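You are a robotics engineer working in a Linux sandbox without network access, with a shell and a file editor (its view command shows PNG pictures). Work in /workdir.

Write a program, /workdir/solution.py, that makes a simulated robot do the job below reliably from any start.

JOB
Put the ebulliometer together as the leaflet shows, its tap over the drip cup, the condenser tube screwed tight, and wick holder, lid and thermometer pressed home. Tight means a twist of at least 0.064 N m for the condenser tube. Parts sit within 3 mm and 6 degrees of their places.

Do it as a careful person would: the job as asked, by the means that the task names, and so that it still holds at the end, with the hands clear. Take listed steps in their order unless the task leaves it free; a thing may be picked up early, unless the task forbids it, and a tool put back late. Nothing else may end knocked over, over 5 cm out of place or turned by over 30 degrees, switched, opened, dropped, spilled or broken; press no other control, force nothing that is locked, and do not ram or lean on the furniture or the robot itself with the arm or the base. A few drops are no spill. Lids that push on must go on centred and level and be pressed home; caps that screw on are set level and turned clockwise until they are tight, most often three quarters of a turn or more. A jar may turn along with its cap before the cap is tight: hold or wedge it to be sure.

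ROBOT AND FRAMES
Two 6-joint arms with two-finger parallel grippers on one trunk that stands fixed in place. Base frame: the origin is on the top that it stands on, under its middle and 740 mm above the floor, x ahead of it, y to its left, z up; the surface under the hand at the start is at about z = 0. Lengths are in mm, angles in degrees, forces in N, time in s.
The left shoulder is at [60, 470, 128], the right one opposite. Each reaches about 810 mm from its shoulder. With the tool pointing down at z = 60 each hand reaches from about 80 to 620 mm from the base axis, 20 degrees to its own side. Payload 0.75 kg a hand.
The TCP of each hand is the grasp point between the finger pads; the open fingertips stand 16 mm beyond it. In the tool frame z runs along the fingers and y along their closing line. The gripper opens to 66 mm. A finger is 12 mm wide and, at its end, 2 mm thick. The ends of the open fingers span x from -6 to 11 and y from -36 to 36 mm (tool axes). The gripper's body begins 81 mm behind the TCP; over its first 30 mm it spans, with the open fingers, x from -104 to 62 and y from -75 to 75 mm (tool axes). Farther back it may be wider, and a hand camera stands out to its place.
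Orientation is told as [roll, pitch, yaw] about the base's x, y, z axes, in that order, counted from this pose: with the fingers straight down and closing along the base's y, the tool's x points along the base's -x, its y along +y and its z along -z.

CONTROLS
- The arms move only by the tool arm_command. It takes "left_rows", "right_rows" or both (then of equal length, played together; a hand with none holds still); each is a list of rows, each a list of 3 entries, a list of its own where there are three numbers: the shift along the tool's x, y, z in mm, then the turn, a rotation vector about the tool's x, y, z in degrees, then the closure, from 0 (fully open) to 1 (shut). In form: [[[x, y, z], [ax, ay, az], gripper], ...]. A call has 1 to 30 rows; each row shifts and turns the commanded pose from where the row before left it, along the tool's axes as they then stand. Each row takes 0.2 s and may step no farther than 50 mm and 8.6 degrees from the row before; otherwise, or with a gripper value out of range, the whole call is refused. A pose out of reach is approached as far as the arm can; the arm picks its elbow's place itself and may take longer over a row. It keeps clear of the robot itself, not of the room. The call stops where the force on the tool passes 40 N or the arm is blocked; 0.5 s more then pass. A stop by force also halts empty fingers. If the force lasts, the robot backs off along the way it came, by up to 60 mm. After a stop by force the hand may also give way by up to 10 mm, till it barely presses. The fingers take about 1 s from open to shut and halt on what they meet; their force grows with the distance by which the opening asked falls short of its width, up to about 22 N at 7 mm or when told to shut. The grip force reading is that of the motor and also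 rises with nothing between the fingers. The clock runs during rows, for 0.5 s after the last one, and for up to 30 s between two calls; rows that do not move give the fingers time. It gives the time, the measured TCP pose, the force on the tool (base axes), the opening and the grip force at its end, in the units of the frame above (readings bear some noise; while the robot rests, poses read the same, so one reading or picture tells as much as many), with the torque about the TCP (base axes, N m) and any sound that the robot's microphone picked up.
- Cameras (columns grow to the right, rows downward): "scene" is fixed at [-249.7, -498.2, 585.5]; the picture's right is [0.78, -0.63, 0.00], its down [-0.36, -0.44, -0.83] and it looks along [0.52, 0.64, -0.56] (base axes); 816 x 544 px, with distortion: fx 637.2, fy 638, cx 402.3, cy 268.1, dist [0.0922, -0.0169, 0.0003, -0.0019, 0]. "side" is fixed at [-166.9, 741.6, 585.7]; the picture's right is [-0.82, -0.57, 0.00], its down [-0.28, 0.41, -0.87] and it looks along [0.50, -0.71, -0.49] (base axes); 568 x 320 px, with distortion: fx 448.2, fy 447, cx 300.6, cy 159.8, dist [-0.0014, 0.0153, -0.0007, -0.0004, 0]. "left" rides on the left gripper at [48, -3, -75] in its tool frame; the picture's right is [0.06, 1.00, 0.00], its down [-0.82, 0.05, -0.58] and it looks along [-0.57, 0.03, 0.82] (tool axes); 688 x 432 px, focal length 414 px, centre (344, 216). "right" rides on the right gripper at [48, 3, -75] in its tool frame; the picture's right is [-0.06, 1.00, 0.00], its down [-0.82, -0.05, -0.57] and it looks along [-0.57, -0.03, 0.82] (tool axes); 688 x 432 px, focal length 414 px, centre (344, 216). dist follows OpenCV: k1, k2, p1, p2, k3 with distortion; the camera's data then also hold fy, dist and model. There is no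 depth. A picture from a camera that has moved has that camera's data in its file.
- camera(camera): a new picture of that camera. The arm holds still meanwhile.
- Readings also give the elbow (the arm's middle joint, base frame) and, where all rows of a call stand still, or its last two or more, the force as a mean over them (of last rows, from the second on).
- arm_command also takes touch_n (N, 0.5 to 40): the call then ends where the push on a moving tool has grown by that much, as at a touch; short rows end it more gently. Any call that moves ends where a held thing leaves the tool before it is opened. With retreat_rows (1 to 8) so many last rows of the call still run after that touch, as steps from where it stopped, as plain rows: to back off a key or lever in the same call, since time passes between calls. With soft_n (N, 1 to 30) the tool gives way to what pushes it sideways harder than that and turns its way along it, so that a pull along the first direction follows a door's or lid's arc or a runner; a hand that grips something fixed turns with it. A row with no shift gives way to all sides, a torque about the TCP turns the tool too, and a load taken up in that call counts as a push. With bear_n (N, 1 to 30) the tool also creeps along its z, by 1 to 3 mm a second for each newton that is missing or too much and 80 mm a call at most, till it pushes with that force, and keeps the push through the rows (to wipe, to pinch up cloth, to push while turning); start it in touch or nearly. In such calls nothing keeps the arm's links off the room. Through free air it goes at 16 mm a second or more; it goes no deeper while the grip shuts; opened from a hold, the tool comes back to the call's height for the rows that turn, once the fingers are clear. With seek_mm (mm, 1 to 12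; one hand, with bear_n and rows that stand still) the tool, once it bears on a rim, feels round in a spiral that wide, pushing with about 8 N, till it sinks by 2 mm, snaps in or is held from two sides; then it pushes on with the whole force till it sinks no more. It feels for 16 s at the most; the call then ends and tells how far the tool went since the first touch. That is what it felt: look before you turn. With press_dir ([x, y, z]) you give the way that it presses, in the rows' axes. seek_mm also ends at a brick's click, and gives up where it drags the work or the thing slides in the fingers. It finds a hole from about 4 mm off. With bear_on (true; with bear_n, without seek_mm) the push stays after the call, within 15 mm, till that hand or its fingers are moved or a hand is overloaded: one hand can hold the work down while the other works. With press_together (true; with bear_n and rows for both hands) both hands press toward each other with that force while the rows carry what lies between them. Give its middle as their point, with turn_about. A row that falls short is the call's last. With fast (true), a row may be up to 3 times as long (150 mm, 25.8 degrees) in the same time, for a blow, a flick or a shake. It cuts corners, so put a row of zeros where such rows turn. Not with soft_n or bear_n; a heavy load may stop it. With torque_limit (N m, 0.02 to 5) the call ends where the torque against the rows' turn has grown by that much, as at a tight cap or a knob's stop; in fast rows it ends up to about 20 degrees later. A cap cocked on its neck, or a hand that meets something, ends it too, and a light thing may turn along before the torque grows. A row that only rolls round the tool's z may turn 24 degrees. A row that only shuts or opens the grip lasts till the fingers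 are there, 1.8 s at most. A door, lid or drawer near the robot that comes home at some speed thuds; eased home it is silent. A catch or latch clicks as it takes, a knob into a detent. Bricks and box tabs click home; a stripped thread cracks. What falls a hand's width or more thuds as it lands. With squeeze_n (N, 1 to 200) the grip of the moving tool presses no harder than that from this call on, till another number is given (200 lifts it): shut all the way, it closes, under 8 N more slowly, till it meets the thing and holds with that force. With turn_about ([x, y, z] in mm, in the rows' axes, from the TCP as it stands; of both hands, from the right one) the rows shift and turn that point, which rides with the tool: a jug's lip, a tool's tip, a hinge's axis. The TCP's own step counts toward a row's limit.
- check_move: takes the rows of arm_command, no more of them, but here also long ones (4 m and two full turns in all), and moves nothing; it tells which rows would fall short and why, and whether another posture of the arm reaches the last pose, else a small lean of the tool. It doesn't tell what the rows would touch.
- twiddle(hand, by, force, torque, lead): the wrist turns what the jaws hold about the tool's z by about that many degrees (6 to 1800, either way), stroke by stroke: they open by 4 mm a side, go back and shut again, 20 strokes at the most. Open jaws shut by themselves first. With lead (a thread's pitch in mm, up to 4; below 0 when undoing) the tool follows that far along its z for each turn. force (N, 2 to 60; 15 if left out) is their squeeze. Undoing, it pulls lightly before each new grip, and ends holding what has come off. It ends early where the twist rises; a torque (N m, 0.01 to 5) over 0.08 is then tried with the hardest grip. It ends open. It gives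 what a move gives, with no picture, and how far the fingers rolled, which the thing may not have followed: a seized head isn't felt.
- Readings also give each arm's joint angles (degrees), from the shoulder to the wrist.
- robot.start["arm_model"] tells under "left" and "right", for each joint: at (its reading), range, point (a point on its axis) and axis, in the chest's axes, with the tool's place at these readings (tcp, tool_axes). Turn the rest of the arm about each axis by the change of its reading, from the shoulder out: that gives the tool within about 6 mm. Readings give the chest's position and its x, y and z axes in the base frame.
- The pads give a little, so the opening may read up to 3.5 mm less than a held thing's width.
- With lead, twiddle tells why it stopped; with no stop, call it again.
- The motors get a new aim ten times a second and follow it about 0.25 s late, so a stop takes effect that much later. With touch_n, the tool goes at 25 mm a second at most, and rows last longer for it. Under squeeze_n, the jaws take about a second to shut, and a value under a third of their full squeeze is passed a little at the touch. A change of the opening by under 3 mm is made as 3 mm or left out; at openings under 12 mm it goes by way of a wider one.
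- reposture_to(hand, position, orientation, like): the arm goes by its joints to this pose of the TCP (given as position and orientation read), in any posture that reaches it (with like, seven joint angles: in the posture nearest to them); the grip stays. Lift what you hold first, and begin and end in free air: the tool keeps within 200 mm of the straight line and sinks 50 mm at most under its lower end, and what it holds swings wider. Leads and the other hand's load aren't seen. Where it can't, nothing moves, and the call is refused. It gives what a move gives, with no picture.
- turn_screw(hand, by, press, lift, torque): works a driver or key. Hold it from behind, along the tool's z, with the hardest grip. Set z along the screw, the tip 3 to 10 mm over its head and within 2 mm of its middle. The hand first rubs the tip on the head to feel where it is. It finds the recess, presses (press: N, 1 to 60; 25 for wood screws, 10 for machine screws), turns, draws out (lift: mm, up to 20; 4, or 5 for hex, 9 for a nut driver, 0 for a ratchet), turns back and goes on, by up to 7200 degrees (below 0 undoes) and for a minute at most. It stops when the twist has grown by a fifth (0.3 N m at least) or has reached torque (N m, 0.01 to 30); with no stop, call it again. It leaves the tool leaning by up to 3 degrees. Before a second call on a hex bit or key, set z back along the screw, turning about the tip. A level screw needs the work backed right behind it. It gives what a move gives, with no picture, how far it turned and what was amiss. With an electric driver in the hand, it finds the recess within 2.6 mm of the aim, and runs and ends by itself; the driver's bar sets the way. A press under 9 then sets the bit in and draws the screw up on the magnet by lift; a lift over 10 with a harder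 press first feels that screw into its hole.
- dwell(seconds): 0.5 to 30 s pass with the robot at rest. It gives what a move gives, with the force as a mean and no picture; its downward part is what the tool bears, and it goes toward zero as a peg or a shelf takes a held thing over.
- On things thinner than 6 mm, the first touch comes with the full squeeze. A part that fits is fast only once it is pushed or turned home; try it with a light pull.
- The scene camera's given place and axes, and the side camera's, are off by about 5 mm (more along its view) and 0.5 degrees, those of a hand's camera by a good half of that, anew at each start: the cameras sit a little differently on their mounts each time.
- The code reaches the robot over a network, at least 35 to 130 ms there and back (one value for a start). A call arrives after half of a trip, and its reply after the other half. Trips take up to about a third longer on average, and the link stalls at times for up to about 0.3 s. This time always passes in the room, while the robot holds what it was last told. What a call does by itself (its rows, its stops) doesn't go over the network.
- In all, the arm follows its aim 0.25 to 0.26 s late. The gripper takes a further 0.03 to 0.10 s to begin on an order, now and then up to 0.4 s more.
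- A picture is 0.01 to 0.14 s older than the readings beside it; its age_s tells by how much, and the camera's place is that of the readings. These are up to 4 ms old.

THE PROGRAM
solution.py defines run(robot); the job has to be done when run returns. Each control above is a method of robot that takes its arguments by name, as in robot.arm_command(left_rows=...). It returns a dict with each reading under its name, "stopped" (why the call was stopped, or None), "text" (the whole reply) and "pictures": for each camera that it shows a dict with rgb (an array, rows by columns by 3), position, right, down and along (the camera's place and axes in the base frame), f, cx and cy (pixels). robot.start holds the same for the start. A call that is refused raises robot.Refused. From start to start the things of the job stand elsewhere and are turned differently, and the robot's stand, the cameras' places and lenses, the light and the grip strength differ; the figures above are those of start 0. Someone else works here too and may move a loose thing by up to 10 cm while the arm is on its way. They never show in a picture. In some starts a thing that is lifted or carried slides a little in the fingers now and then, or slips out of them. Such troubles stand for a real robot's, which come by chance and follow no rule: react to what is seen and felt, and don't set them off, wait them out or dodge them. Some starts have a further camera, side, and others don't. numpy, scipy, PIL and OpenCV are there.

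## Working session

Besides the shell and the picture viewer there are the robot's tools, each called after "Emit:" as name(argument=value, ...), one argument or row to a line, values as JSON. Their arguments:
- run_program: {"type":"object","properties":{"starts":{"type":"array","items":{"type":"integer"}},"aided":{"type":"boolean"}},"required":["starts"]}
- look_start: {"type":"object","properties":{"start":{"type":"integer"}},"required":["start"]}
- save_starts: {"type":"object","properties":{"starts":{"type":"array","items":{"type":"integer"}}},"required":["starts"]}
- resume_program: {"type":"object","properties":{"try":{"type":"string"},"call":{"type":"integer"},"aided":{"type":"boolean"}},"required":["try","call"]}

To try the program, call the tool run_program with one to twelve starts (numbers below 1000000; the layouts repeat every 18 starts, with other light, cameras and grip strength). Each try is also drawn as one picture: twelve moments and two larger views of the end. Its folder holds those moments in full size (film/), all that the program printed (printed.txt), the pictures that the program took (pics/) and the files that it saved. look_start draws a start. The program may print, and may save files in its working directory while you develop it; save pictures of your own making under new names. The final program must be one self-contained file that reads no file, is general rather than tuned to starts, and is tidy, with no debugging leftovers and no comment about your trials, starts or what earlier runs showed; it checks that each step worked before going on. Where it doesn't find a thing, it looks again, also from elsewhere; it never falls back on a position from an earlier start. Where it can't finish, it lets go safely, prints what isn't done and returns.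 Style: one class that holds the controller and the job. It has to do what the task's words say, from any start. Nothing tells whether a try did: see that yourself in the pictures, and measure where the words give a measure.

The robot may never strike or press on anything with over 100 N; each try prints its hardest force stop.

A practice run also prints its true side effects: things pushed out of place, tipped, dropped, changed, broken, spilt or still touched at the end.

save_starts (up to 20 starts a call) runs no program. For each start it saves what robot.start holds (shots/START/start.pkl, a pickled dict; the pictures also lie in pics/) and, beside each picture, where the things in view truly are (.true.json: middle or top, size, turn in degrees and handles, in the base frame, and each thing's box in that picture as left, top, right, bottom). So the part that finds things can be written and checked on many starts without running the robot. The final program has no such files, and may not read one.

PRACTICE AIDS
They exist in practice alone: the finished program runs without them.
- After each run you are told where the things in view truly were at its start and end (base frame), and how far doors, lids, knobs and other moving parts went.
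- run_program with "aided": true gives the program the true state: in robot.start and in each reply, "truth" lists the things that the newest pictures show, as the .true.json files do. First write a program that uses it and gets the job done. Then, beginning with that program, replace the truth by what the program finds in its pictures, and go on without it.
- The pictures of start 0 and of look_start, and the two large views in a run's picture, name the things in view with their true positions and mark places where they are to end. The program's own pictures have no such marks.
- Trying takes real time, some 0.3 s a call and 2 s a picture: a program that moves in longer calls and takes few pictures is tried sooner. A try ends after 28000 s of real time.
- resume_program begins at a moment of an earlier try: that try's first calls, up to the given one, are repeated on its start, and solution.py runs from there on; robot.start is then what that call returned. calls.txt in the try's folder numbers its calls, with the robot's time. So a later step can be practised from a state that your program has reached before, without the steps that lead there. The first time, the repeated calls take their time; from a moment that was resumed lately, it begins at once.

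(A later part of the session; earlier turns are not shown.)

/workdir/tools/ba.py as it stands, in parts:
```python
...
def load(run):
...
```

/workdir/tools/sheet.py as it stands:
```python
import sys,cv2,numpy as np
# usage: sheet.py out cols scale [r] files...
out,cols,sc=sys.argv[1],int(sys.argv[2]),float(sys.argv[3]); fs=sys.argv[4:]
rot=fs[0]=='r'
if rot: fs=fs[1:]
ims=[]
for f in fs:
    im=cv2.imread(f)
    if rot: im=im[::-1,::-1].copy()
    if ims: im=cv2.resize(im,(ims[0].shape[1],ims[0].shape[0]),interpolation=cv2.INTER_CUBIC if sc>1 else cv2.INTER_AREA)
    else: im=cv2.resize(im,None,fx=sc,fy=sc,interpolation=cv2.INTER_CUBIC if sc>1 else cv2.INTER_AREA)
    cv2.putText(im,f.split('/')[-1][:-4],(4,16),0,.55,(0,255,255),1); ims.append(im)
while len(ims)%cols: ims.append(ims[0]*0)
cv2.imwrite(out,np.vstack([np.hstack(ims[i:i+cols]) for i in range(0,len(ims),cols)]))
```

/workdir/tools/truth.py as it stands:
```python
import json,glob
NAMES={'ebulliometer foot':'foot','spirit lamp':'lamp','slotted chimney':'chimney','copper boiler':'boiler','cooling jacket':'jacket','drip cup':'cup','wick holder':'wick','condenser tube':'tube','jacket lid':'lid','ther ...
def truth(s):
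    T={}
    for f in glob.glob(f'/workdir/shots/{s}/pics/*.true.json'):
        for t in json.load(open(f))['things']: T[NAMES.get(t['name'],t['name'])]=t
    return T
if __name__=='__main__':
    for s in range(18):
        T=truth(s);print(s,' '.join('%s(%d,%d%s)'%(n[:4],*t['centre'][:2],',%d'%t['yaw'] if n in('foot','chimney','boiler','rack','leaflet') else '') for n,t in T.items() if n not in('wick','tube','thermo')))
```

View /workdir/view/a.png

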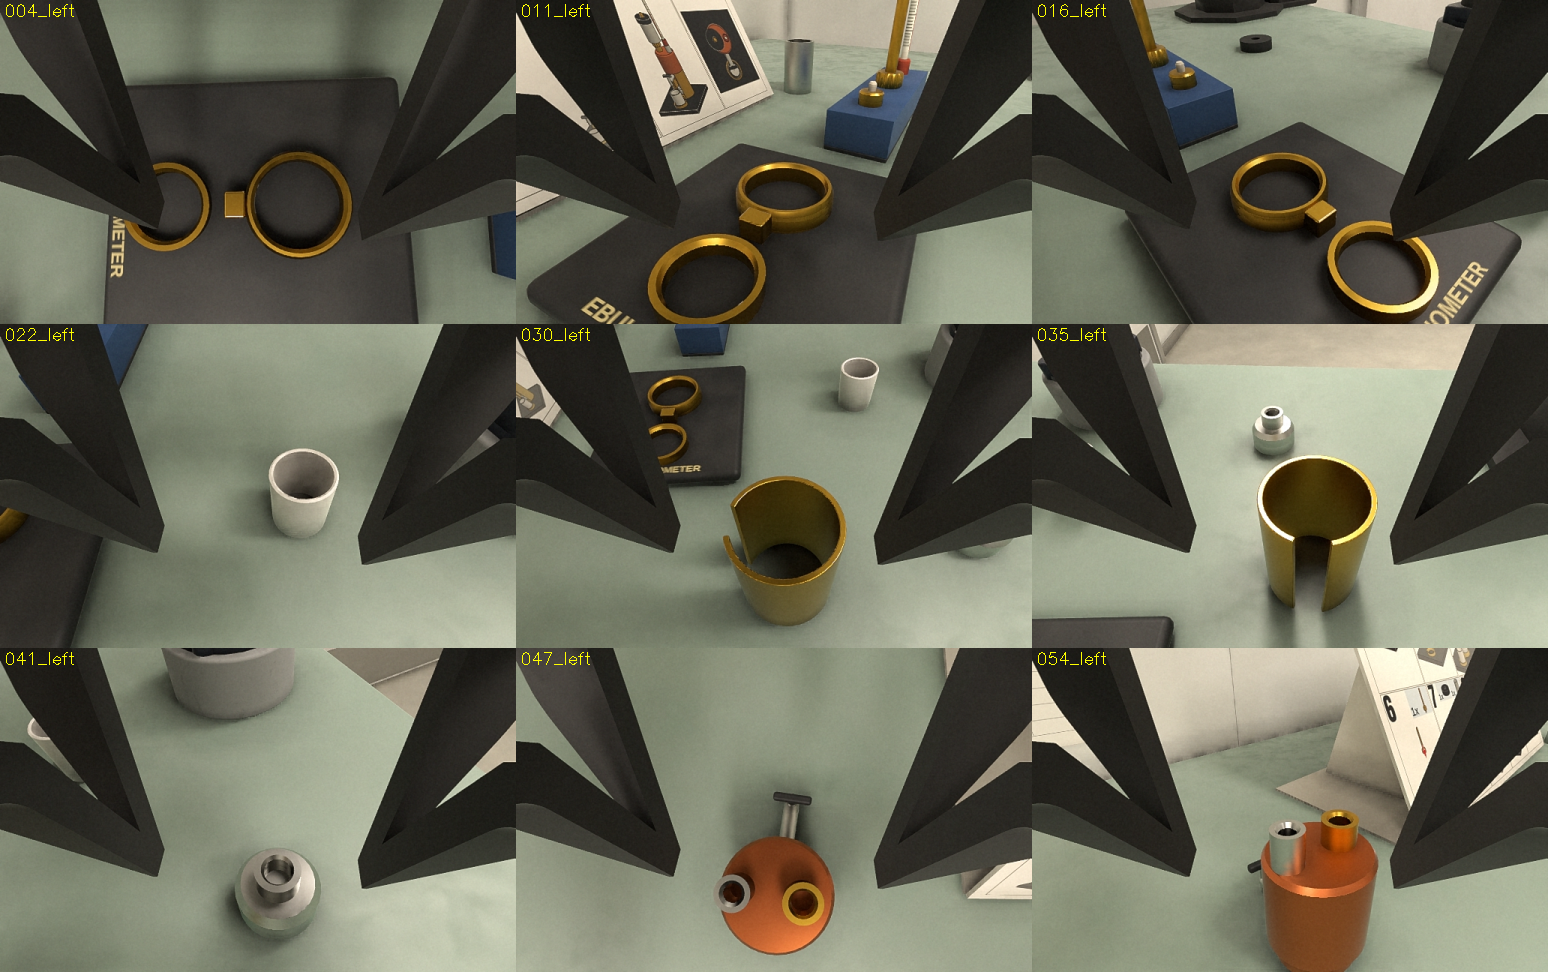

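```bash
mkdir -p /workdir/src; cd /workdir; cat > src/a_geometry.py <<'E'
"""Assembles an ebulliometer with two arms.

The hand cameras find the parts by their edges. One Kalman filter keeps the poses of the parts
together with the errors of both arms, so that every picture also calibrates the arms. For each
part one hand carries it while the other hand watches it from the side.

Lengths are in mm, angles in radians, forces in N. A pose is a 4 x 4 matrix and a twist is a shift
followed by a rotation vector; most helpers also take whole stacks of them.
"""
from types import SimpleNamespace

import cv2
import numpy as np
from numpy import radians
from numpy.linalg import inv, norm, solve
from scipy.spatial.transform import Rotation


# ---------------------------------------------------------------- geometry

X, Y, Z = np.eye(3)


def pose(position=(0, 0, 0), axes=np.eye(3)):
    position, axes = np.asarray(position, float), np.asarray(axes, float)
    result = np.zeros(np.broadcast_shapes(position.shape[:-1], axes.shape[:-2]) + (4, 4))
    result[..., :3, :3], result[..., :3, 3], result[..., 3, 3] = axes, position, 1
    return result


def shift(x=0, y=0, z=0):
    return pose(np.stack(np.broadcast_arrays(x, y, z), -1))


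def spin(axis, angle):
    """The pose that is turned about coordinate axis 0, 1 or 2."""
    i, j = (axis + 1) % 3, (axis + 2) % 3
    result = pose(np.zeros(np.shape(angle) + (3,)))
    result[..., i, i] = result[..., j, j] = np.cos(angle)
    result[..., j, i], result[..., i, j] = np.sin(angle), -np.sin(angle)
    return result


def twist(vector):
    vector = np.asarray(vector, float)
    return pose(vector[..., :3], Rotation.from_rotvec(vector[..., 3:]).as_matrix())


def untwist(frame):
    return np.concatenate([frame[..., :3, 3], Rotation.from_matrix(frame[..., :3, :3]).as_rotvec()], -1)


def adjoint(frame):
    """The matrix that takes small twists from a frame to its parent."""
    axes = frame[:3, :3]
    return np.block([[axes, np.cross(frame[:3, 3], axes.T).T], [np.zeros((3, 3)), axes]])


def turned(frame, vectors):
    return vectors @ frame[..., :3, :3].swapaxes(-1, -2)


def placed(frame, points):
    return turned(frame, points) + frame[..., None, :3, 3]


def unit(vectors):
    return vectors / np.maximum(norm(vectors, axis=-1, keepdims=True), 1e-12)


def spread(across, up=None, tilt=0.0, yaw=None):
    """The covariance of a twist from its deviations in mm and degrees."""
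    up, yaw = across if up is None else up, tilt if yaw is None else yaw
    return np.diag(np.r_[across, across, up, radians([tilt, tilt, yaw])] ** 2)


# ---------------------------------------------------------------- arms

SIDE = {"left": -1, "right": 1}
OTHER = {"left": "right", "right": "left"}
SHOULDER = {hand: np.array([60.0, -470.0 * side, 128.0]) for hand, side in SIDE.items()}
UPPER_ARM, UPPER_BEND, FOREARM, HAND_LENGTH = 305.85, radians(11.23), 300.0, 199.7
DOWN = spin(1, np.pi)
OPEN = 66.0
MOUNT = {hand: pose([47.5, 2.8 * side, -75.5], Rotation.from_matrix(
    [[-0.0597 * side, -0.8166, -0.5741], [0.9982, -0.0487 * side, -0.0344 * side], [0, -0.5751, 0.818]]
).as_matrix()) for hand, side in SIDE.items()}


def link_frames(hand, joints):
    """The frames of upper arm, forearm and tool."""
    side = SIDE[hand]
    q1, q2, q3, q4, q5, q6 = np.moveaxis(joints, -1, 0)
    upper = pose(SHOULDER[hand]) @ spin(2, side * q1) @ spin(1, q2 + UPPER_BEND)
    fore = upper @ shift(z=UPPER_ARM) @ spin(1, q3 - UPPER_BEND - np.pi / 2)
    wrist = fore @ shift(FOREARM) @ spin(0, side * q4) @ spin(1, q5) @ spin(0, side * q6)
    return upper, fore, wrist @ spin(1, np.pi / 2) @ shift(z=HAND_LENGTH)


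def solve_joints(hand, tool):
    """The joints for a tool pose, elbow up; NaN where it is out of reach."""
    side = SIDE[hand]
    x, y, z = np.moveaxis(tool[..., :3, 3] - HAND_LENGTH * tool[..., :3, 2] - SHOULDER[hand], -1, 0)
    span = np.sqrt(x * x + y * y + z * z)
    heading, rise = np.arctan2(y, x), np.arcsin(z / span)
    with np.errstate(invalid="ignore"):
        upper = np.arccos((UPPER_ARM ** 2 + span ** 2 - FOREARM ** 2) / (2 * UPPER_ARM * span)) + rise
        fore = np.arccos((FOREARM ** 2 + span ** 2 - UPPER_ARM ** 2) / (2 * FOREARM * span)) - rise
    wrist = spin(1, -fore) @ spin(2, -heading) @ tool @ spin(1, -np.pi / 2)
    return np.stack([side * heading, np.pi / 2 - upper - UPPER_BEND, fore + upper + UPPER_BEND,
                     side * np.arctan2(wrist[..., 1, 0], -wrist[..., 2, 0]),
                     np.arccos(wrist[..., 0, 0].clip(-1, 1)),
                     side * np.arctan2(wrist[..., 0, 1], wrist[..., 0, 2])], -1)


def true_frames(hand, joints, error):
    """Upper arm, forearm, tool and camera where they truly are. The error of an arm is a twist of
    its base, six joint offsets, a twist that drifts with the posture and a twist of the camera."""
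    base = pose(SHOULDER[hand]) @ twist(error[..., :6]) @ pose(-SHOULDER[hand])
    upper, fore, tool = link_frames(hand, joints + error[..., 6:12])
    tool = base @ tool @ twist(error[..., 12:18])
    return base @ upper, base @ fore, tool, tool @ MOUNT[hand] @ twist(error[..., 18:])


def true_joints(hand, tool, error):
    """The joint readings at which the tool truly has this pose."""
    base = pose(SHOULDER[hand]) @ twist(error[:6]) @ pose(-SHOULDER[hand])
    return solve_joints(hand, inv(base) @ tool @ inv(twist(error[12:18]))) - error[6:12]


def error_slopes(hand, joints, error):
    """How tool and camera twist, each in its own frame, with each entry of the arm's error."""
    frames = true_frames(hand, joints, error + np.vstack([np.zeros(24), 1e-5 * np.eye(24)]))
    return [untwist(inv(frame[0]) @ frame[1:]).T / 1e-5 for frame in frames[2:]]


# Balls (x, y, z, radius) that cover the links; those of a finger count y from its inner face.
FINGER_BALLS = np.array([(x, radius, z, radius) for z, radius, row in [
    (13, 3, (-1, 3, 7)), (7, 4, (-2, 7)), (0, 5.5, (-3, 7)), (-10, 7.5, (-4, 7)), (-24, 11, (-6, 7)),
    (-42, 15, (-8, 6)), (-64, 19, (-5, 5))] for x in row])
HAND_BALLS = np.array([(x, y, -99, 20) for x in (-8, 8) for y in (-57, -30, 0, 30, 57)] + [
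    (0, 0, -130, 35), (0, 0, -165, 35), (0, 0, -200, 38), (-45, 0, -115, 28), (-78, 0, -113, 30),
    (48, 0, -86, 17), (32, 0, -108, 18)], float)
FOREARM_BALLS = np.array([(x, 0, 0, 38) for x in range(0, 300, 50)], float)
UPPER_BALLS = np.array([(-20, 0, z, 50) for z in range(70, 300, 60)], float)
FIXED_BALLS = np.array([(-30 - 0.45 * z, 0, 30 + z, 55 if z < 60 else 38) for z in range(0, 700, 40)], float)


def moved_balls(frame, balls):
    centres = placed(frame, balls[:, :3])
    return np.concatenate([centres, np.broadcast_to(balls[:, 3:], centres.shape[:-1] + (1,))], -1)


def arm_balls(frames, gap):
    finger = FINGER_BALLS + [0, gap / 2, 0, 0]
    hand = np.vstack([finger, finger * [1, -1, 1, 1], HAND_BALLS])
    return np.concatenate([moved_balls(frame, balls)
                           for frame, balls in zip(frames, (UPPER_BALLS, FOREARM_BALLS, hand))], -2)


E
cat > src/b_shapes.py <<'E'
# ---------------------------------------------------------------- shapes
# An edge is a row of samples (point, direction, radius). With a radius, the point lies on the axis
# of a cylinder and the sample stands for one side of its outline.

def ring(radius, z, at=(0, 0), gap=0.0):
    count = int(12 + 1.3 * radius)
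    angle = gap - np.pi / 2 + (np.arange(count) + 0.5) / count * 2 * (np.pi - gap)
    cos, sin, zero = np.cos(angle), np.sin(angle), np.zeros(count)
    return np.c_[at[0] + radius * cos, at[1] + radius * sin, z + zero, -sin, cos, zero, zero]


def line(start, end, radius=0.0, step=4.0):
    start, end = np.array(start, float), np.array(end, float)
    count = int(norm(end - start) / step) + 2
    points = start + (np.arange(count)[:, None] + 0.5) / count * (end - start)
    return np.c_[points, np.tile([*unit(end - start), radius], (count, 1))]


def rod(start, end, radius):
    return np.vstack([line(start, end, radius), line(start, end, -radius)])


def wall(radius, bottom, top, at=(0, 0)):
    return rod([*at, bottom], [*at, top], radius)


def outline(corners, radius=0.0, step=6.0):
    return np.vstack([line(a, b, radius, step) for a, b in zip(corners, [*corners[1:], corners[0]])])


def rectangle(half_x, low_y, high_y, z):
    return [(-half_x, low_y, z), (half_x, low_y, z), (half_x, high_y, z), (-half_x, high_y, z)]


def pipe(outer, bottom, top, inner=-1.0, at=(0, 0), gap=0.0):
    """An upright solid of revolution; gap is the half angle of a slot that faces -y."""
    return (*at, inner, outer, bottom, top, gap)


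def block(low, high, *cuts):
    """A box as planes (normal, offset), less what further planes cut off."""
    return np.vstack([np.c_[np.eye(3), high], -np.c_[np.eye(3), low], *cuts])


def shape(edges, pipes=(), blocks=(), round_=True):
    samples = np.vstack(edges)
    ends = [samples[:, :3]] + [[(x, y, z0), (x, y, z1)] for x, y, _, _, z0, z1, _ in pipes]
    points = np.vstack(ends)
    centre = (points.min(0) + points.max(0)) / 2
    return SimpleNamespace(edges=edges, samples=samples, pipes=pipes, blocks=blocks, round=round_, centre=centre,
                           radius=norm(points - centre, axis=1).max() + 5, height=points[:, 2].max())


def finger_shape(gap):
    edges = [((8.15, 0, 15.8), (-1.6, 0, 15.8)), ((-1.6, 0, 15.8), (-22.7, 5.8, -42)),
             ((8.15, 1.9, 15.8), (14.6, 15.8, -16))]
    return shape([line(*((np.array(edge) + [0, gap / 2, 0]) * [1, side, 1]), step=2)
                  for edge in edges for side in (1, -1)])


# The origin of a part is the bottom of its axis; slot, tap and the foot's small ring lie toward -y.
SLOT = radians(17.7)
SMALL_RING, BRASS_PORT, STEEL_PORT = (0, -62), (-13, 0), (19, 0)
SHAPES = {
    "foot": shape(
        [outline(rectangle(62, -92, 52, 11), 3), ring(23.8, 26), ring(22, 26), ring(20.6, 23.5), ring(24.8, 14),
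         ring(20.6, 14), ring(20.7, 22.5, SMALL_RING), ring(19.2, 22.5, SMALL_RING), ring(17.4, 19.5, SMALL_RING),
         ring(20.7, 14, SMALL_RING), ring(17.4, 14, SMALL_RING), outline(rectangle(6, -34, -25, 25.5), step=4)],
        [pipe(24.8, 14, 21, 20.6), pipe(23.8, 21, 23.5, 20.6), pipe(23.8, 23.5, 26, 22),
         pipe(20.7, 14, 19.5, 17.4, SMALL_RING), pipe(20.7, 19.5, 22.5, 19.2, SMALL_RING)],
        [block((-64, -94, 0), (64, 54, 13)), block((-6, -34, 13), (6, -25, 25.5))], False),
    "rack": shape(
        [outline(rectangle(95, -25, 25, 34)), outline(rectangle(95, -25, 25, 3))]
        + [line((x, y, 3), (x, y, 34)) for x in (-95, 95) for y in (-25, 25)],
        blocks=[block((-95, -25, 0), (95, 25, 34))], round_=False),
    "leaflet": shape(
        [outline([(-210, -96, 0), (210, -96, 0), (210, 39, 265), (-210, 39, 265)], step=12)],
        blocks=[block((-210, -96, 0), (210, 96, 265), (0, -0.891, 0.454, 85.5))], round_=False),
    "lamp": shape(
        [ring(19, 17), ring(16, 21.8), ring(9.5, 21.8), ring(9.5, 34), ring(6.4, 34), ring(5.3, 31.7),
         ring(18.6, 0), wall(19, 2, 17), wall(9.5, 22, 34)],
        [pipe(18.6, 0, 17), pipe(16, 17, 21.8), pipe(9.5, 21.8, 31.7, 5.3), pipe(9.5, 31.7, 34, 6.4)]),
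    "cup": shape(
        [ring(16.4, 38), ring(14.2, 38), ring(14.5, 0), wall(16.4, 6, 38)],
        [pipe(14.5, 0, 3), pipe(16.4, 3, 38, 14.2)]),
    "wick": shape(
        [ring(9.3, 20), ring(9.3, 11.4), ring(3.2, 28), ring(4.5, 0), wall(9.3, 11.4, 20), wall(3.2, 21, 28),
         wall(4.5, 1, 11)],
        [pipe(4.5, 0, 11.4), pipe(9.3, 11.4, 20), pipe(3.2, 20, 28)]),
    "chimney": shape(
        [ring(radius, z, gap=SLOT) for radius in (28.6, 25.8) for z in (0, 74.5)] + [wall(28.6, 0, 74.5)]
        + [line(foot, foot + 74.5 * Z) for radius in (28.6, 25.8) for side in (1, -1)
           for foot in [radius * np.array([side * np.sin(SLOT), -np.cos(SLOT), 0])]],
        [pipe(28.6, 0, 74.5, 25.8, gap=SLOT)], round_=False),
    "boiler": shape(
        [ring(29, 69.3), ring(27.4, 73), ring(29, 15.5), ring(21, 0), wall(29, 15.5, 69.3), wall(25, 5, 15),
         ring(9.4, 87, BRASS_PORT), ring(6.4, 87, BRASS_PORT), ring(9.4, 73, BRASS_PORT), wall(9.4, 73, 87, BRASS_PORT),
         ring(8.25, 93, STEEL_PORT), ring(5.5, 93, STEEL_PORT), ring(8.25, 73, STEEL_PORT),
         wall(8.25, 73, 93, STEEL_PORT), rod((0, -30, 11), (0, -54, 11), 4.8), rod((-10, -58, 28), (10, -58, 28), 2.5)],
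        [pipe(21, 0, 4), pipe(25, 4, 15.5), pipe(29, 15.5, 69.3), pipe(27.4, 69.3, 73),
         pipe(9.4, 73, 87, 6.4, BRASS_PORT), pipe(8.25, 73, 93, 5.5, STEEL_PORT)],
        [block((-3, -62, 8), (3, -25, 14)), block((-12, -60, 26), (12, -56, 30))], False),
    "tube": shape(
        [ring(11.4, 26), ring(11.4, 12.5), ring(4.5, 103.5), ring(5, 0), wall(11.4, 12.5, 26), wall(4.5, 27, 102),
         wall(5, 1, 12)],
        [pipe(5, 0, 12.5), pipe(11.4, 12.5, 26), pipe(4.5, 26, 104)]),
    "jacket": shape(
        [ring(18, 62), ring(14.6, 62), ring(18, 0), wall(18, 0, 62)],
        [pipe(18, 0, 3, 5.5), pipe(18, 3, 62, 14.6)]),
    "lid": shape(
        [ring(21.4, 12.5), ring(5.4, 12.5), ring(21.4, 0), wall(21.4, 0, 12.5)],
        [pipe(21.4, 0, 12.5, 5.4)]),
    "thermometer": shape(
        [ring(7.6, 32.5), ring(7.6, 18.5), ring(3.9, 177), wall(7.6, 18.5, 32.5), wall(3.9, 33, 176), wall(3.5, 2, 18)],
        [pipe(3.5, 0, 18.5), pipe(7.6, 18.5, 32.5), pipe(3.9, 32.5, 178)]),
}


def edge_points(samples, eye):
    """Where the edge samples lie for an eye at this place."""
    points, directions, radius = samples[:, :3], samples[:, 3:6], samples[:, 6:]
    toward = eye - points
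    toward -= (toward * directions).sum(1, keepdims=True) * directions
    ratio = np.minimum(abs(radius) / np.maximum(norm(toward, axis=1, keepdims=True), 1e-9), 1)
    toward = unit(toward)
    return points + radius * np.sqrt(1 - ratio ** 2) * np.cross(directions, toward) + abs(radius) * ratio * toward


def hidden_by_shape(form, points, eye, skin=0.25):
    """Which points the solids of a shape hide from the eye."""
    sight = eye - points + 1e-9
    hidden = np.zeros(len(points), bool)
    for x, y, inner, outer, bottom, top, gap in form.pipes:
        start, way = points[:, :2] - (x, y), sight[:, :2]
        a, b = (way * way).sum(1), (start * way).sum(1)
        root = np.sqrt(np.maximum(b * b - a * ((start * start).sum(1) - (outer - skin) ** 2), 0))
        faces = (np.array([[bottom + skin], [top - skin]]) - points[:, 2]) / sight[:, 2]
        enter = np.maximum((-b - root) / a, faces.min(0)).clip(0)
        leave = np.minimum((-b + root) / a, faces.max(0)).clip(None, 1)
        for along in (enter, leave):
            u, v = (start + along[:, None] * way).T
            hidden |= (leave > enter) & (np.hypot(u, v) > inner + skin) & (np.arctan2(abs(u), -v) >= 1.03 * gap)
    for planes in form.blocks:
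        rate = sight @ planes[:, :3].T
        along = (planes[:, 3] - skin - points @ planes[:, :3].T) / rate
        hidden |= np.where(rate > 0, along, 1).min(1) > np.where(rate < 0, along, 0).max(1)
    return hidden


def hidden_by_balls(balls, points, eye):
    """Which balls (columns) hide which points (rows) from the eye."""
    sight, centres = points - eye, balls[:, :3] - eye
    squares = (sight * sight).sum(1, keepdims=True)
    products = sight @ centres.T
    along = (products / squares).clip(0, 1)
    return (centres * centres).sum(1) - 2 * along * products + along * along * squares < balls[:, 3] ** 2


def distance_to_shape(form, points):
    distance = np.full(points.shape[:-1], np.inf)
    for x, y, _, outer, bottom, top, _ in form.pipes:
        aside = np.hypot(points[..., 0] - x, points[..., 1] - y) - outer
        above = np.maximum(points[..., 2] - top, bottom - points[..., 2])
        distance = np.minimum(distance, np.hypot(aside.clip(0), above.clip(0)) + np.maximum(aside, above).clip(None, 0))
    for planes in form.blocks:
        distance = np.minimum(distance, (points @ planes[:, :3].T - planes[:, 3]).max(-1))
    return distance


E
cat > src/c_pictures.py <<'E'
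# ---------------------------------------------------------------- pictures

DIRECTIONS = 12
OPPONENT = np.array([[1 / 3, 1 / 3, 1 / 3], [1.5, -1.5, 0], [0.5, 0.5, -1]], np.float32)
FINGER_HULL = np.array([(8.15, 0, 15.8), (-1.6, 0, 15.8), (8.15, 2, 15.8), (-33, 8.5, -70), (15, 17, -17),
                        (19, 45, -45), (-20, 90, -75)])


def make_view(picture, hand, joints, gaps):
    """A picture with its edge pixels and, for each edge direction, the distance to the next one."""
    rgb = picture["rgb"].astype(np.float32)
    smooth = cv2.GaussianBlur(rgb, (0, 0), 0.7)
    shades = np.log(cv2.GaussianBlur(rgb, (0, 0), 1.0) + 24) @ OPPONENT.T
    dx, dy = cv2.Sobel(shades, -1, 1, 0, scale=1 / 8), cv2.Sobel(shades, -1, 0, 1, scale=1 / 8)
    xx, xy, yy = (dx * dx).sum(2), (dx * dy).sum(2), (dy * dy).sum(2)
    normal, strength = np.arctan2(2 * xy, xx - yy) / 2, np.sqrt((xx + yy + np.hypot(xx - yy, 2 * xy)) / 2)
    strength *= 100 / max(0.01, 3 * np.median(strength))
    edges = cv2.Canny((strength * np.cos(normal)).astype(np.int16), (strength * np.sin(normal)).astype(np.int16),
                      100, 160, L2gradient=True) > 0
    rows, columns = np.nonzero(edges)
    normal = normal[edges]
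    distance = np.ones((DIRECTIONS,) + edges.shape, np.uint8)
    for index, layer in enumerate(distance):
        alike = np.cos(2 * (normal - index * np.pi / DIRECTIONS)) > np.cos(radians(40))
        layer[rows[alike], columns[alike]] = 0
        layer[:] = (4 * cv2.distanceTransform(layer, cv2.DIST_L2, 3)).clip(0, 255)
    return SimpleNamespace(
        hand=hand, joints=joints, gaps=gaps, colour=smooth @ OPPONENT.T, distance=distance,
        edge_pixels=np.c_[columns, rows], edge_normals=normal, free=np.pad(np.ones(np.subtract(edges.shape, 8), bool), 4),
        focal=picture["f"], centre=np.array([picture["cx"], picture["cy"]]) - 0.5)


def project(view, points):
    return points[..., :2] / np.maximum(points[..., 2:], 1e-3) * view.focal + view.centre


def pixel_index(view, pixels):
    height, width = view.free.shape
    return (pixels[..., 1] + 0.5).clip(0, height - 1).astype(int), (pixels[..., 0] + 0.5).clip(0, width - 1).astype(int)


def mask_fingers(view, mount):
    mask = np.zeros(view.free.shape, np.uint8)
    for side in (1, -1):
        corners = (FINGER_HULL + [0, view.gaps[view.hand] / 2, 0]) * [1, side, 1]
        cv2.fillConvexPoly(mask, cv2.convexHull(project(view, placed(inv(mount), corners)).astype(np.int32)), 1)
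    view.free &= cv2.dilate(mask, np.ones((15, 15))) == 0


def image_normals(points, directions):
    along = directions[..., :2] * points[..., 2:] - points[..., :2] * directions[..., 2:]
    return along[..., ::-1] * [-1, 1]


def edge_support(view, frames, points, directions, tolerance, unseen=0.3):
    """For each pose in the camera's frame, the share of the edge points that lie on like edges."""
    points, directions = placed(frames, points), turned(frames, directions)
    normals = image_normals(points, directions)
    layer = np.rint(np.arctan2(normals[..., 1], normals[..., 0]) * DIRECTIONS / np.pi).astype(int) % DIRECTIONS
    index = pixel_index(view, project(view, points))
    support = np.exp(-0.5 * (np.arange(256) / 4 / tolerance) ** 2)[view.distance[(layer, *index)]]
    return np.where(view.free[index], support, unseen).mean(-1)


def edge_slopes(view, frame, points, directions):
    """Pixels and normals of edge points, and how they move along those with a twist of the thing."""
    seen = placed(frame, points)
    normals = unit(image_normals(seen, turned(frame, directions)))
    scaled = normals * view.focal / seen[:, 2:]
    slopes = np.c_[scaled, -(scaled * seen[:, :2]).sum(1) / seen[:, 2]] @ frame[:3, :3]
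    return project(view, seen), normals, np.c_[slopes, np.cross(points, slopes)]


def edge_offsets(view, pixels, normals, tolerance):
    """How far along its normal the picture's edge lies from each pixel, and how surely."""
    reach = np.ceil(3 * tolerance) + 1
    steps = np.arange(-reach, reach + 0.1, 0.5)
    profile = 0
    for aside in (-1.2, 0, 1.2):
        grid = (pixels + aside * normals[:, ::-1] * [1, -1])[:, None] + steps[:, None] * normals[:, None]
        profile = profile + cv2.remap(view.colour, grid.astype(np.float32), None, cv2.INTER_CUBIC,
                                      borderMode=cv2.BORDER_REPLICATE) / 3
    slope = norm(profile[:, 2:] - profile[:, :-2], axis=2)
    before, peak, after = slope[:, :-2], slope[:, 1:-1], slope[:, 2:]
    offsets = steps[2:-2] + (0.25 * (before - after) / np.minimum(before - 2 * peak + after, -1e-6)).clip(-0.5, 0.5)
    contrast = (peak / (profile[:, 2:-2, 0] + 24)) ** 2
    weights = (peak > before) & (peak >= after)
    weights = weights * contrast / (contrast + 0.03 ** 2) * np.exp(-0.5 * (offsets / tolerance) ** 2)
    total = weights.sum(1)
    return (weights * offsets).sum(1) / (total + 1e-9), total / (total + 0.15) * np.minimum(3 * weights.max(1), 1)


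def search_twists(view, frame, points, directions, prior, rng):
    """The few twists of a thing that lay its edges best on the picture's, by annealed sampling."""
    chosen = rng.permutation(len(points))[:120]
    points, directions = points[chosen], directions[chosen]
    root = np.linalg.cholesky(prior + 1e-12 * np.eye(6))
    slopes = edge_slopes(view, frame, points, directions)[2] @ root
    metric = slopes.T @ slopes / len(slopes)
    sizes = np.sqrt(np.linalg.eigvalsh(metric).clip(0))
    if sizes.max() < 0.7:
        return np.zeros((1, 6))
    count = int(np.clip(30 * np.prod(1 + sizes / 2), 120, 2400))
    trials = np.vstack([np.zeros(6), 1.3 * rng.normal(size=(count, 6))])
    for tolerance in [value for value in (6, 4, 2.7, 1.8, 1.3) if value < 2 + sizes.max()]:
        merit = edge_support(view, frame @ twist(trials @ root.T), points, directions, tolerance)
        best = trials[np.argsort(0.004 * (trials * trials).sum(1) - merit)[:count // 12 + 10]]
        jitter = np.linalg.cholesky(inv(metric / (0.35 * tolerance) ** 2 + 4 * np.eye(6)))
        trials = np.vstack([best, best.repeat(5, 0) + rng.normal(size=(5 * len(best), 6)) @ jitter.T])
    distinct = []
    for trial in best:
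        if all((trial - other) @ metric @ (trial - other) > 2 for other in distinct):
            distinct.append(trial)
    return np.array(distinct[:3]) @ root.T


def fit_edges(view, frame, points, directions, prior, start):
    """Refines a twist of a thing. Gives it with its support and the picture's information on it."""
    for tolerance in (2, 1.5, 1.2, 1, 1):
        pixels, normals, slopes = edge_slopes(view, frame @ twist(start), points, directions)
        offsets, weights = edge_offsets(view, pixels, normals, tolerance)
        slopes[:, :3] = slopes[:, :3] @ twist(start)[:3, :3].T
        weighted = slopes.T * weights * 4 / (1 + weights.sum() / 40)
        information, pull = weighted @ slopes, weighted @ (offsets + slopes @ start)
        start = prior @ solve(np.eye(6) + information @ prior, pull)
    return SimpleNamespace(twist=start, information=information, pull=pull, count=len(points),
                           support=edge_support(view, frame @ twist(start), points, directions, 1.2))


def guess_poses(view, camera, form, rest, rng, count=5000):
    """Poses on the table at which level edges of a thing, resting so, lie on the picture's edges."""
    above = placed(inv(rest), np.array([[0, 0, 1e4]]))[0]
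    points, directions = edge_points(form.samples, above), form.samples[:, 3:6]
    shown = ~hidden_by_shape(form, points, above)
    points, directions = placed(rest, points[shown]), turned(rest, directions[shown])
    shown = abs(directions[:, 2]) < 0.95
    points, directions = points[shown], directions[shown]
    edges = rng.choice(np.flatnonzero(view.free[pixel_index(view, view.edge_pixels)]), count)
    samples = rng.choice(np.flatnonzero(abs(directions[:, 2]) < 0.3), count)
    ends = []
    for step in (0, 1):
        angle = view.edge_normals[edges]
        pixels = view.edge_pixels[edges] + step * np.c_[-np.sin(angle), np.cos(angle)]
        rays = turned(camera, np.c_[(pixels - view.centre) / view.focal, np.ones(count)])
        ends.append(camera[:3, 3] + rays * (points[samples, 2:] - camera[2, 3]) / np.minimum(rays[:, 2:], -0.01))
    dx, dy, _ = (ends[1] - ends[0]).T
    yaw = np.arctan2(dy, dx) - np.arctan2(directions[samples, 1], directions[samples, 0]) + np.pi * rng.integers(2, size=count)
    poses = pose(ends[0]) @ spin(2, yaw) @ pose(-points[samples])
    poses = poses[(abs(poses[:, :2, 3] - (330, 0)) < (400, 750)).all(1)]
    if not len(poses):
        return []
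    chosen = rng.permutation(len(points))[:64]
    points, directions = points[chosen], directions[chosen]
    for tolerance in (3.5, 2.5, 1.8, 1.3):
        support = edge_support(view, inv(camera) @ poses, points, directions, tolerance)
        best = np.argsort(-support)[:120]
        found, support = poses[best], support[best]
        jitter = tolerance * np.array([0.5, 0.5, 0, 0, 0, 1 / form.radius]) * rng.normal(size=(4 * len(best), 6))
        poses = np.concatenate([found, found.repeat(4, 0) @ twist(jitter)])
    guesses = []
    for value, guess in zip(support, found):
        if all(norm(guess[:3, 3] - other[:3, 3]) > 15 for _, other in guesses):
            guesses.append((value, guess))
    return [(value, guess @ rest) for value, guess in guesses[:3]]


E
python3 - <<'E'
import pickle,numpy as np
L=pickle.load(open('/workdir/runs/005_start10/log.pkl','rb'))
print(len(L),[ (e['kind'],e.get('hand'),e.get('tag')) for e in L[:8]])
print(L[0]['reply'].keys())
E
python3 tools/sheet.py view/a.png 3 0.62 shots/{1,2,5,8}/pics/000_scene.png shots/{0,3}/pics/000_side.png
```

```text
224 [('start', None, None), ('go', 'left', None), ('go', 'left', None), ('go', 'right', None), ('go', 'right', None), ('pic', 'scene', ''), ('go', 'left', None), ('pic', 'left', '')]
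dict_keys(['stopped', 'text', 'time_s', 'left_position', 'left_orientation', 'left_contact_force', 'left_ft_torque', 'left_finger_gap', 'left_grasp_force', 'left_joint angles', 'left_elbow', 'right_position', 'right_orientation', 'right_contact_force', 'right_ft_torque', 'right_finger_gap', 'right_grasp_force', 'right_joint angles', 'right_elbow', 'chest position', 'chest axes', 'truth', 'pictures', 'arm_model'])
```

View /workdir/view/a.png

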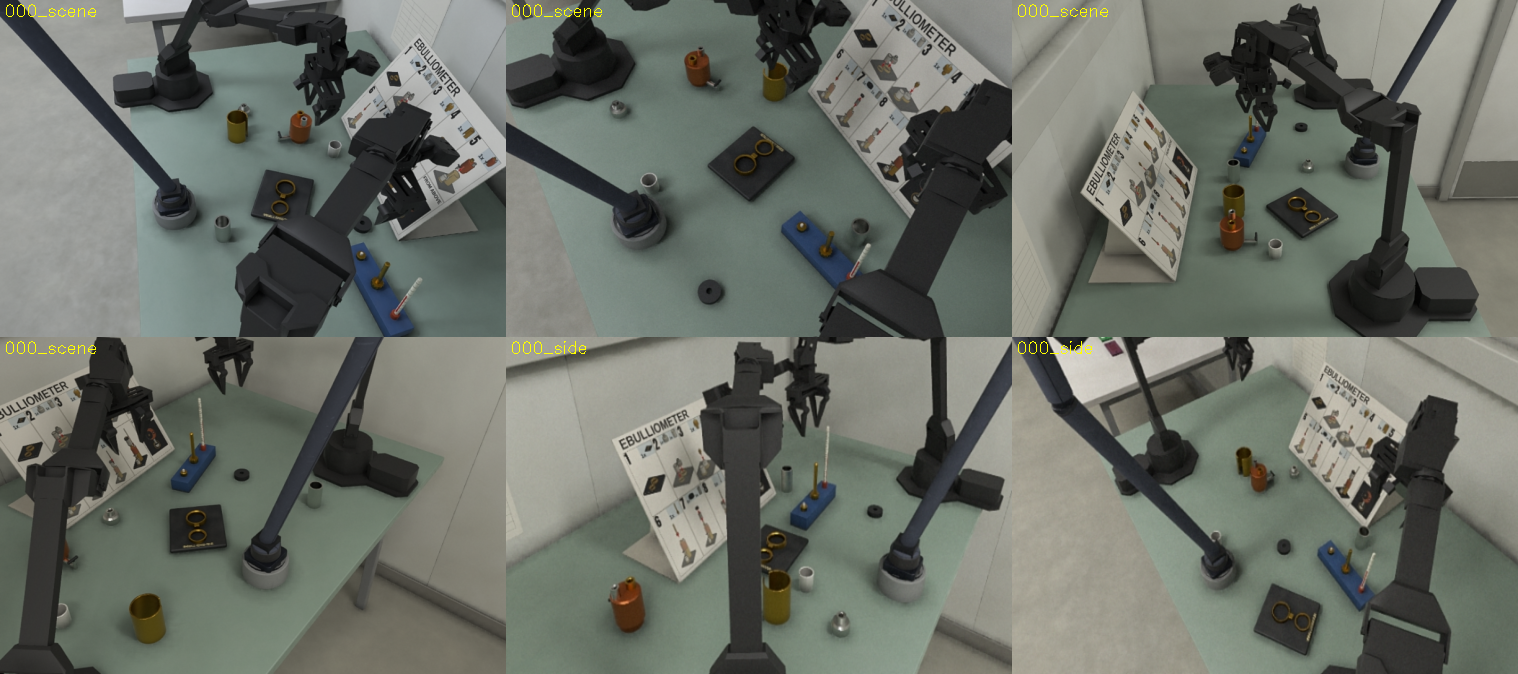

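```bash
cd /workdir; cat > tools/ovm.py <<'E'
import sys,pickle;sys.path.insert(0,'tools')
from truth import truth
exec(''.join(open(f'src/{f}.py').read() for f in('a_geometry','b_shapes','c_pictures')))
def tool(r,h): return pose(r[h+'_position'],Rotation.from_euler('xyz',r[h+'_orientation'],degrees=True).as_matrix())@DOWN
ims=[]
for a in sys.argv[1:]:
    s,c=a.split(':');st=pickle.load(open(f'shots/{s}/start.pkl','rb'));p=st['pictures'][c];T=truth(int(s))
    K=np.array([[p['f'],0,p['cx']-.5],[0,p['fy'],p['cy']-.5],[0,0,1]]);im=cv2.undistort(p['rgb'],K,np.array(p['dist'],float))[...,::-1].copy()
    sc=816/im.shape[1];im=cv2.resize((255*(im/255.)**.7).astype(np.uint8),None,fx=sc,fy=sc);C=inv(pose(p['position'],np.c_[p['right'],p['down'],p['along']]))
    def pr(P): P=placed(C,P);return (P[:,:2]/P[:,2:]*p['f']+[p['cx'],p['cy']])*sc,P[:,2]
    B=[FIXED_BALLS]+[arm_balls(true_frames(h,solve_joints(h,tool(st,h)),np.zeros(24)),66) for h in SIDE]
    B=np.vstack(B);u,z=pr(B[:,:3])
    for q,d,r in zip(u,z,B[:,3]):
        if d>100: cv2.circle(im,tuple(q.astype(int)),int(r*p['f']*sc/d),(0,255,255),1)
    if 'leaflet' in T:
        t=T['leaflet'];u,z=pr(placed(pose([*t['centre'][:2],0])@spin(2,radians(t['yaw'])),SHAPES['leaflet'].samples[:,:3]))
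        for q in u: cv2.circle(im,tuple(q.astype(int)),1,(0,0,255),-1)
    ims.append(cv2.resize(im,(816,544)) if abs(im.shape[0]-544)<3 else np.pad(im,((0,544-im.shape[0]),(0,0),(0,0))))
cv2.imwrite('view/a.png',np.vstack([np.hstack(ims[i:i+2]) for i in range(0,len(ims),2)]))
E
python3 tools/ovm.py 0:scene 5:scene 8:scene 1:scene
```

```text
(no output)
```

View /workdir/view/a.png

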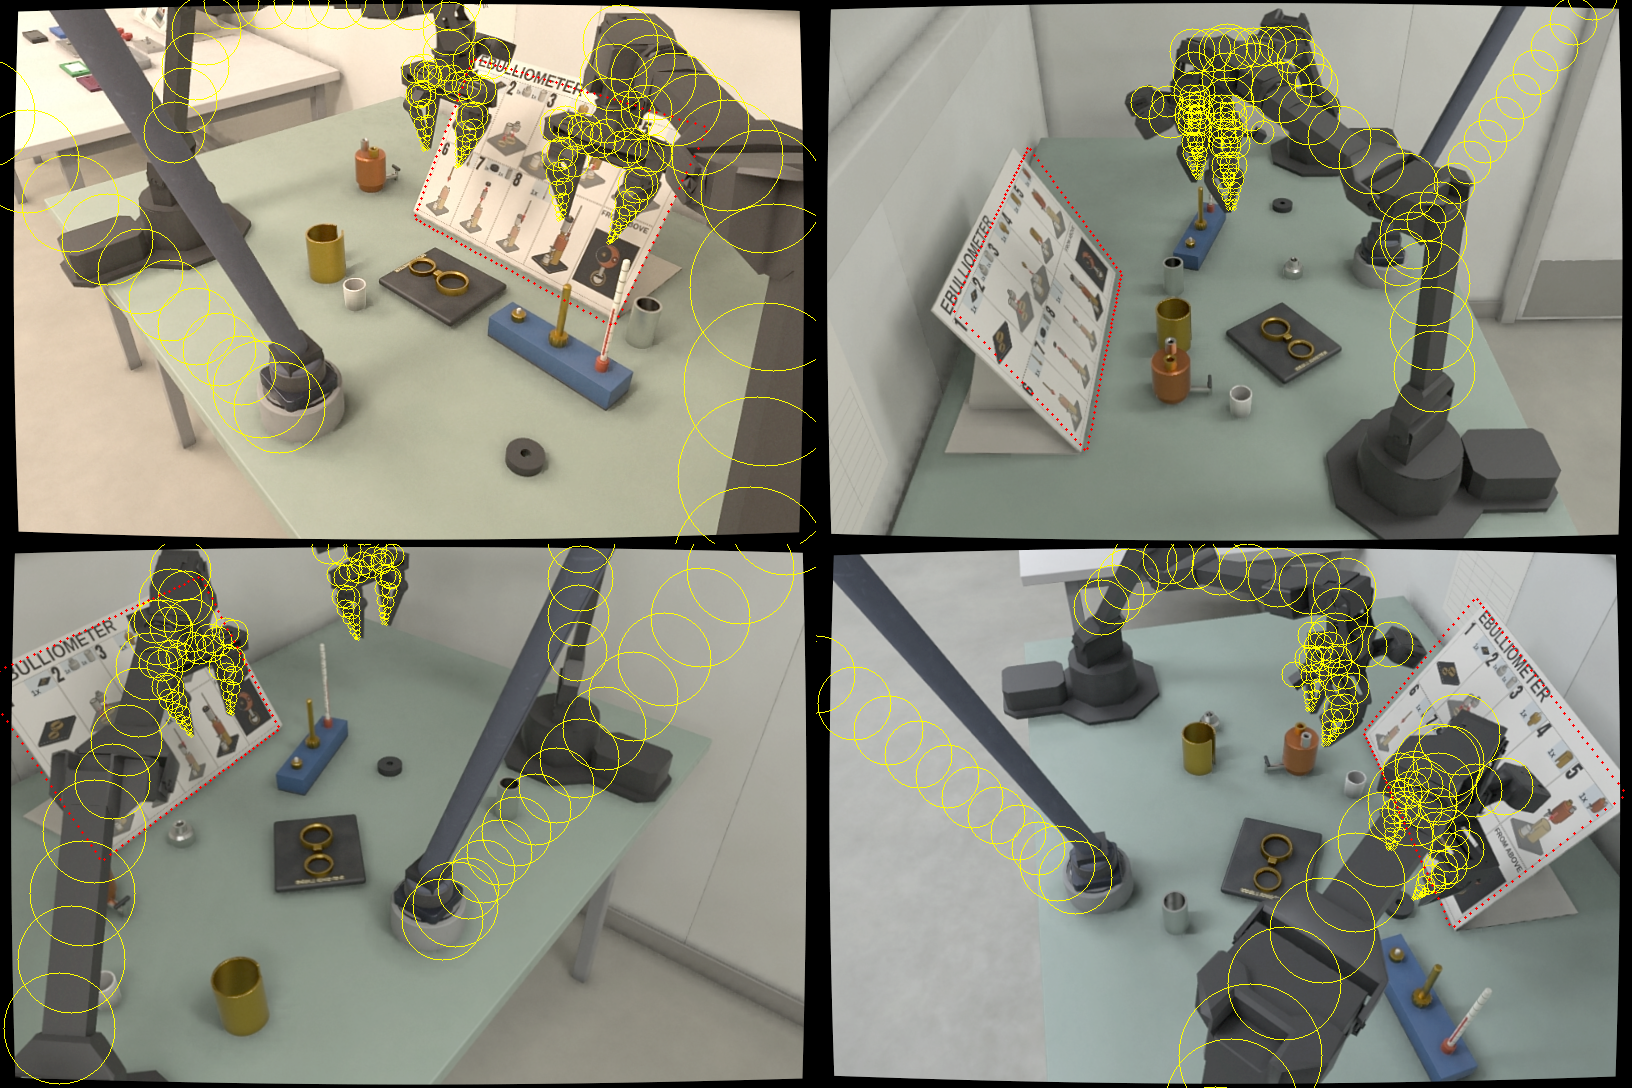

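```bash
cd /workdir; cat > /tmp/tri.py <<'E'
import sys,pickle;sys.path.insert(0,'tools')
from truth import truth
from scipy.optimize import least_squares
exec(''.join(open(f'src/{f}.py').read() for f in('a_geometry','b_shapes','c_pictures')))
off={0:(0,0),5:(816,0),8:(0,544),1:(816,544)}
def pr(s,P):
    p=pickle.load(open(f'shots/{s}/start.pkl','rb'))['pictures']['scene'];C=inv(pose(p['position'],np.c_[p['right'],p['down'],p['along']]));P=placed(C,np.array(P,float));return P[:,:2]/P[:,2:]*p['f']+[p['cx'],p['cy']]+off[s]
A={5:[(1385,235),(1510,10)],8:[(432,875),(590,550)],1:[(1092,845),(845,560)],0:[(295,345),(90,15)]}
def f(x):
    o=[]
    for s,U in A.items():
        a,b=pr(s,[[x[0],x[1],100],[x[2],x[3],400]]);n=unit(b-a)[::-1]*[1,-1];o+=[(u-a)@n for u in U]
    return o
r=least_squares(f,np.zeros(4));print(r.x,r.fun.round(0))
B={0:(300,385),5:(1380,255),8:(430,897),1:(1097,868)}
r=least_squares(lambda x:np.concatenate([pr(s,[x])[0]-u for s,u in B.items()]),np.zeros(3));print(r.x,r.fun.round(0))
def L(s,P): t=truth(s)['leaflet'];return pr(s,placed(pose([*t['centre'][:2],0])@spin(2,radians(t['yaw'])),np.array([P],float)))[0]
r=least_squares(lambda x:np.r_[L(5,[-210,*x])-(931,310),L(5,[210,*x])-(1016,149),L(1,[-210,*x])-(1476,598)],[50,260]);print(r.x,r.fun.round(0))
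r=least_squares(lambda x:np.r_[L(5,[-210,*x])-(1087,449),L(5,[210,*x])-(1120,270),L(1,[-210,*x])-(1364,735),L(1,[210,*x])-(1453,928)],[50,260]);print(r.x,r.fun.round(0))
E
python3 /tmp/tri.py
```

```text
[ -0.32115646  -6.29336156 -98.80022722  -2.64355593] [-1.  0. -6. -6. -5. -5. -2. -1.]
[ 1.57931842 -3.13908357 45.73067949] [ 2.  2.  4. -5. -5.  2. -2.  1.]
[ 57.63403134 260.97977755] [ 6.  0.  2.  0. 10.  1.]
[-95.34341929   2.71529337] [-1.  1.  1.  3.  0. -4. -1. -1.]
```

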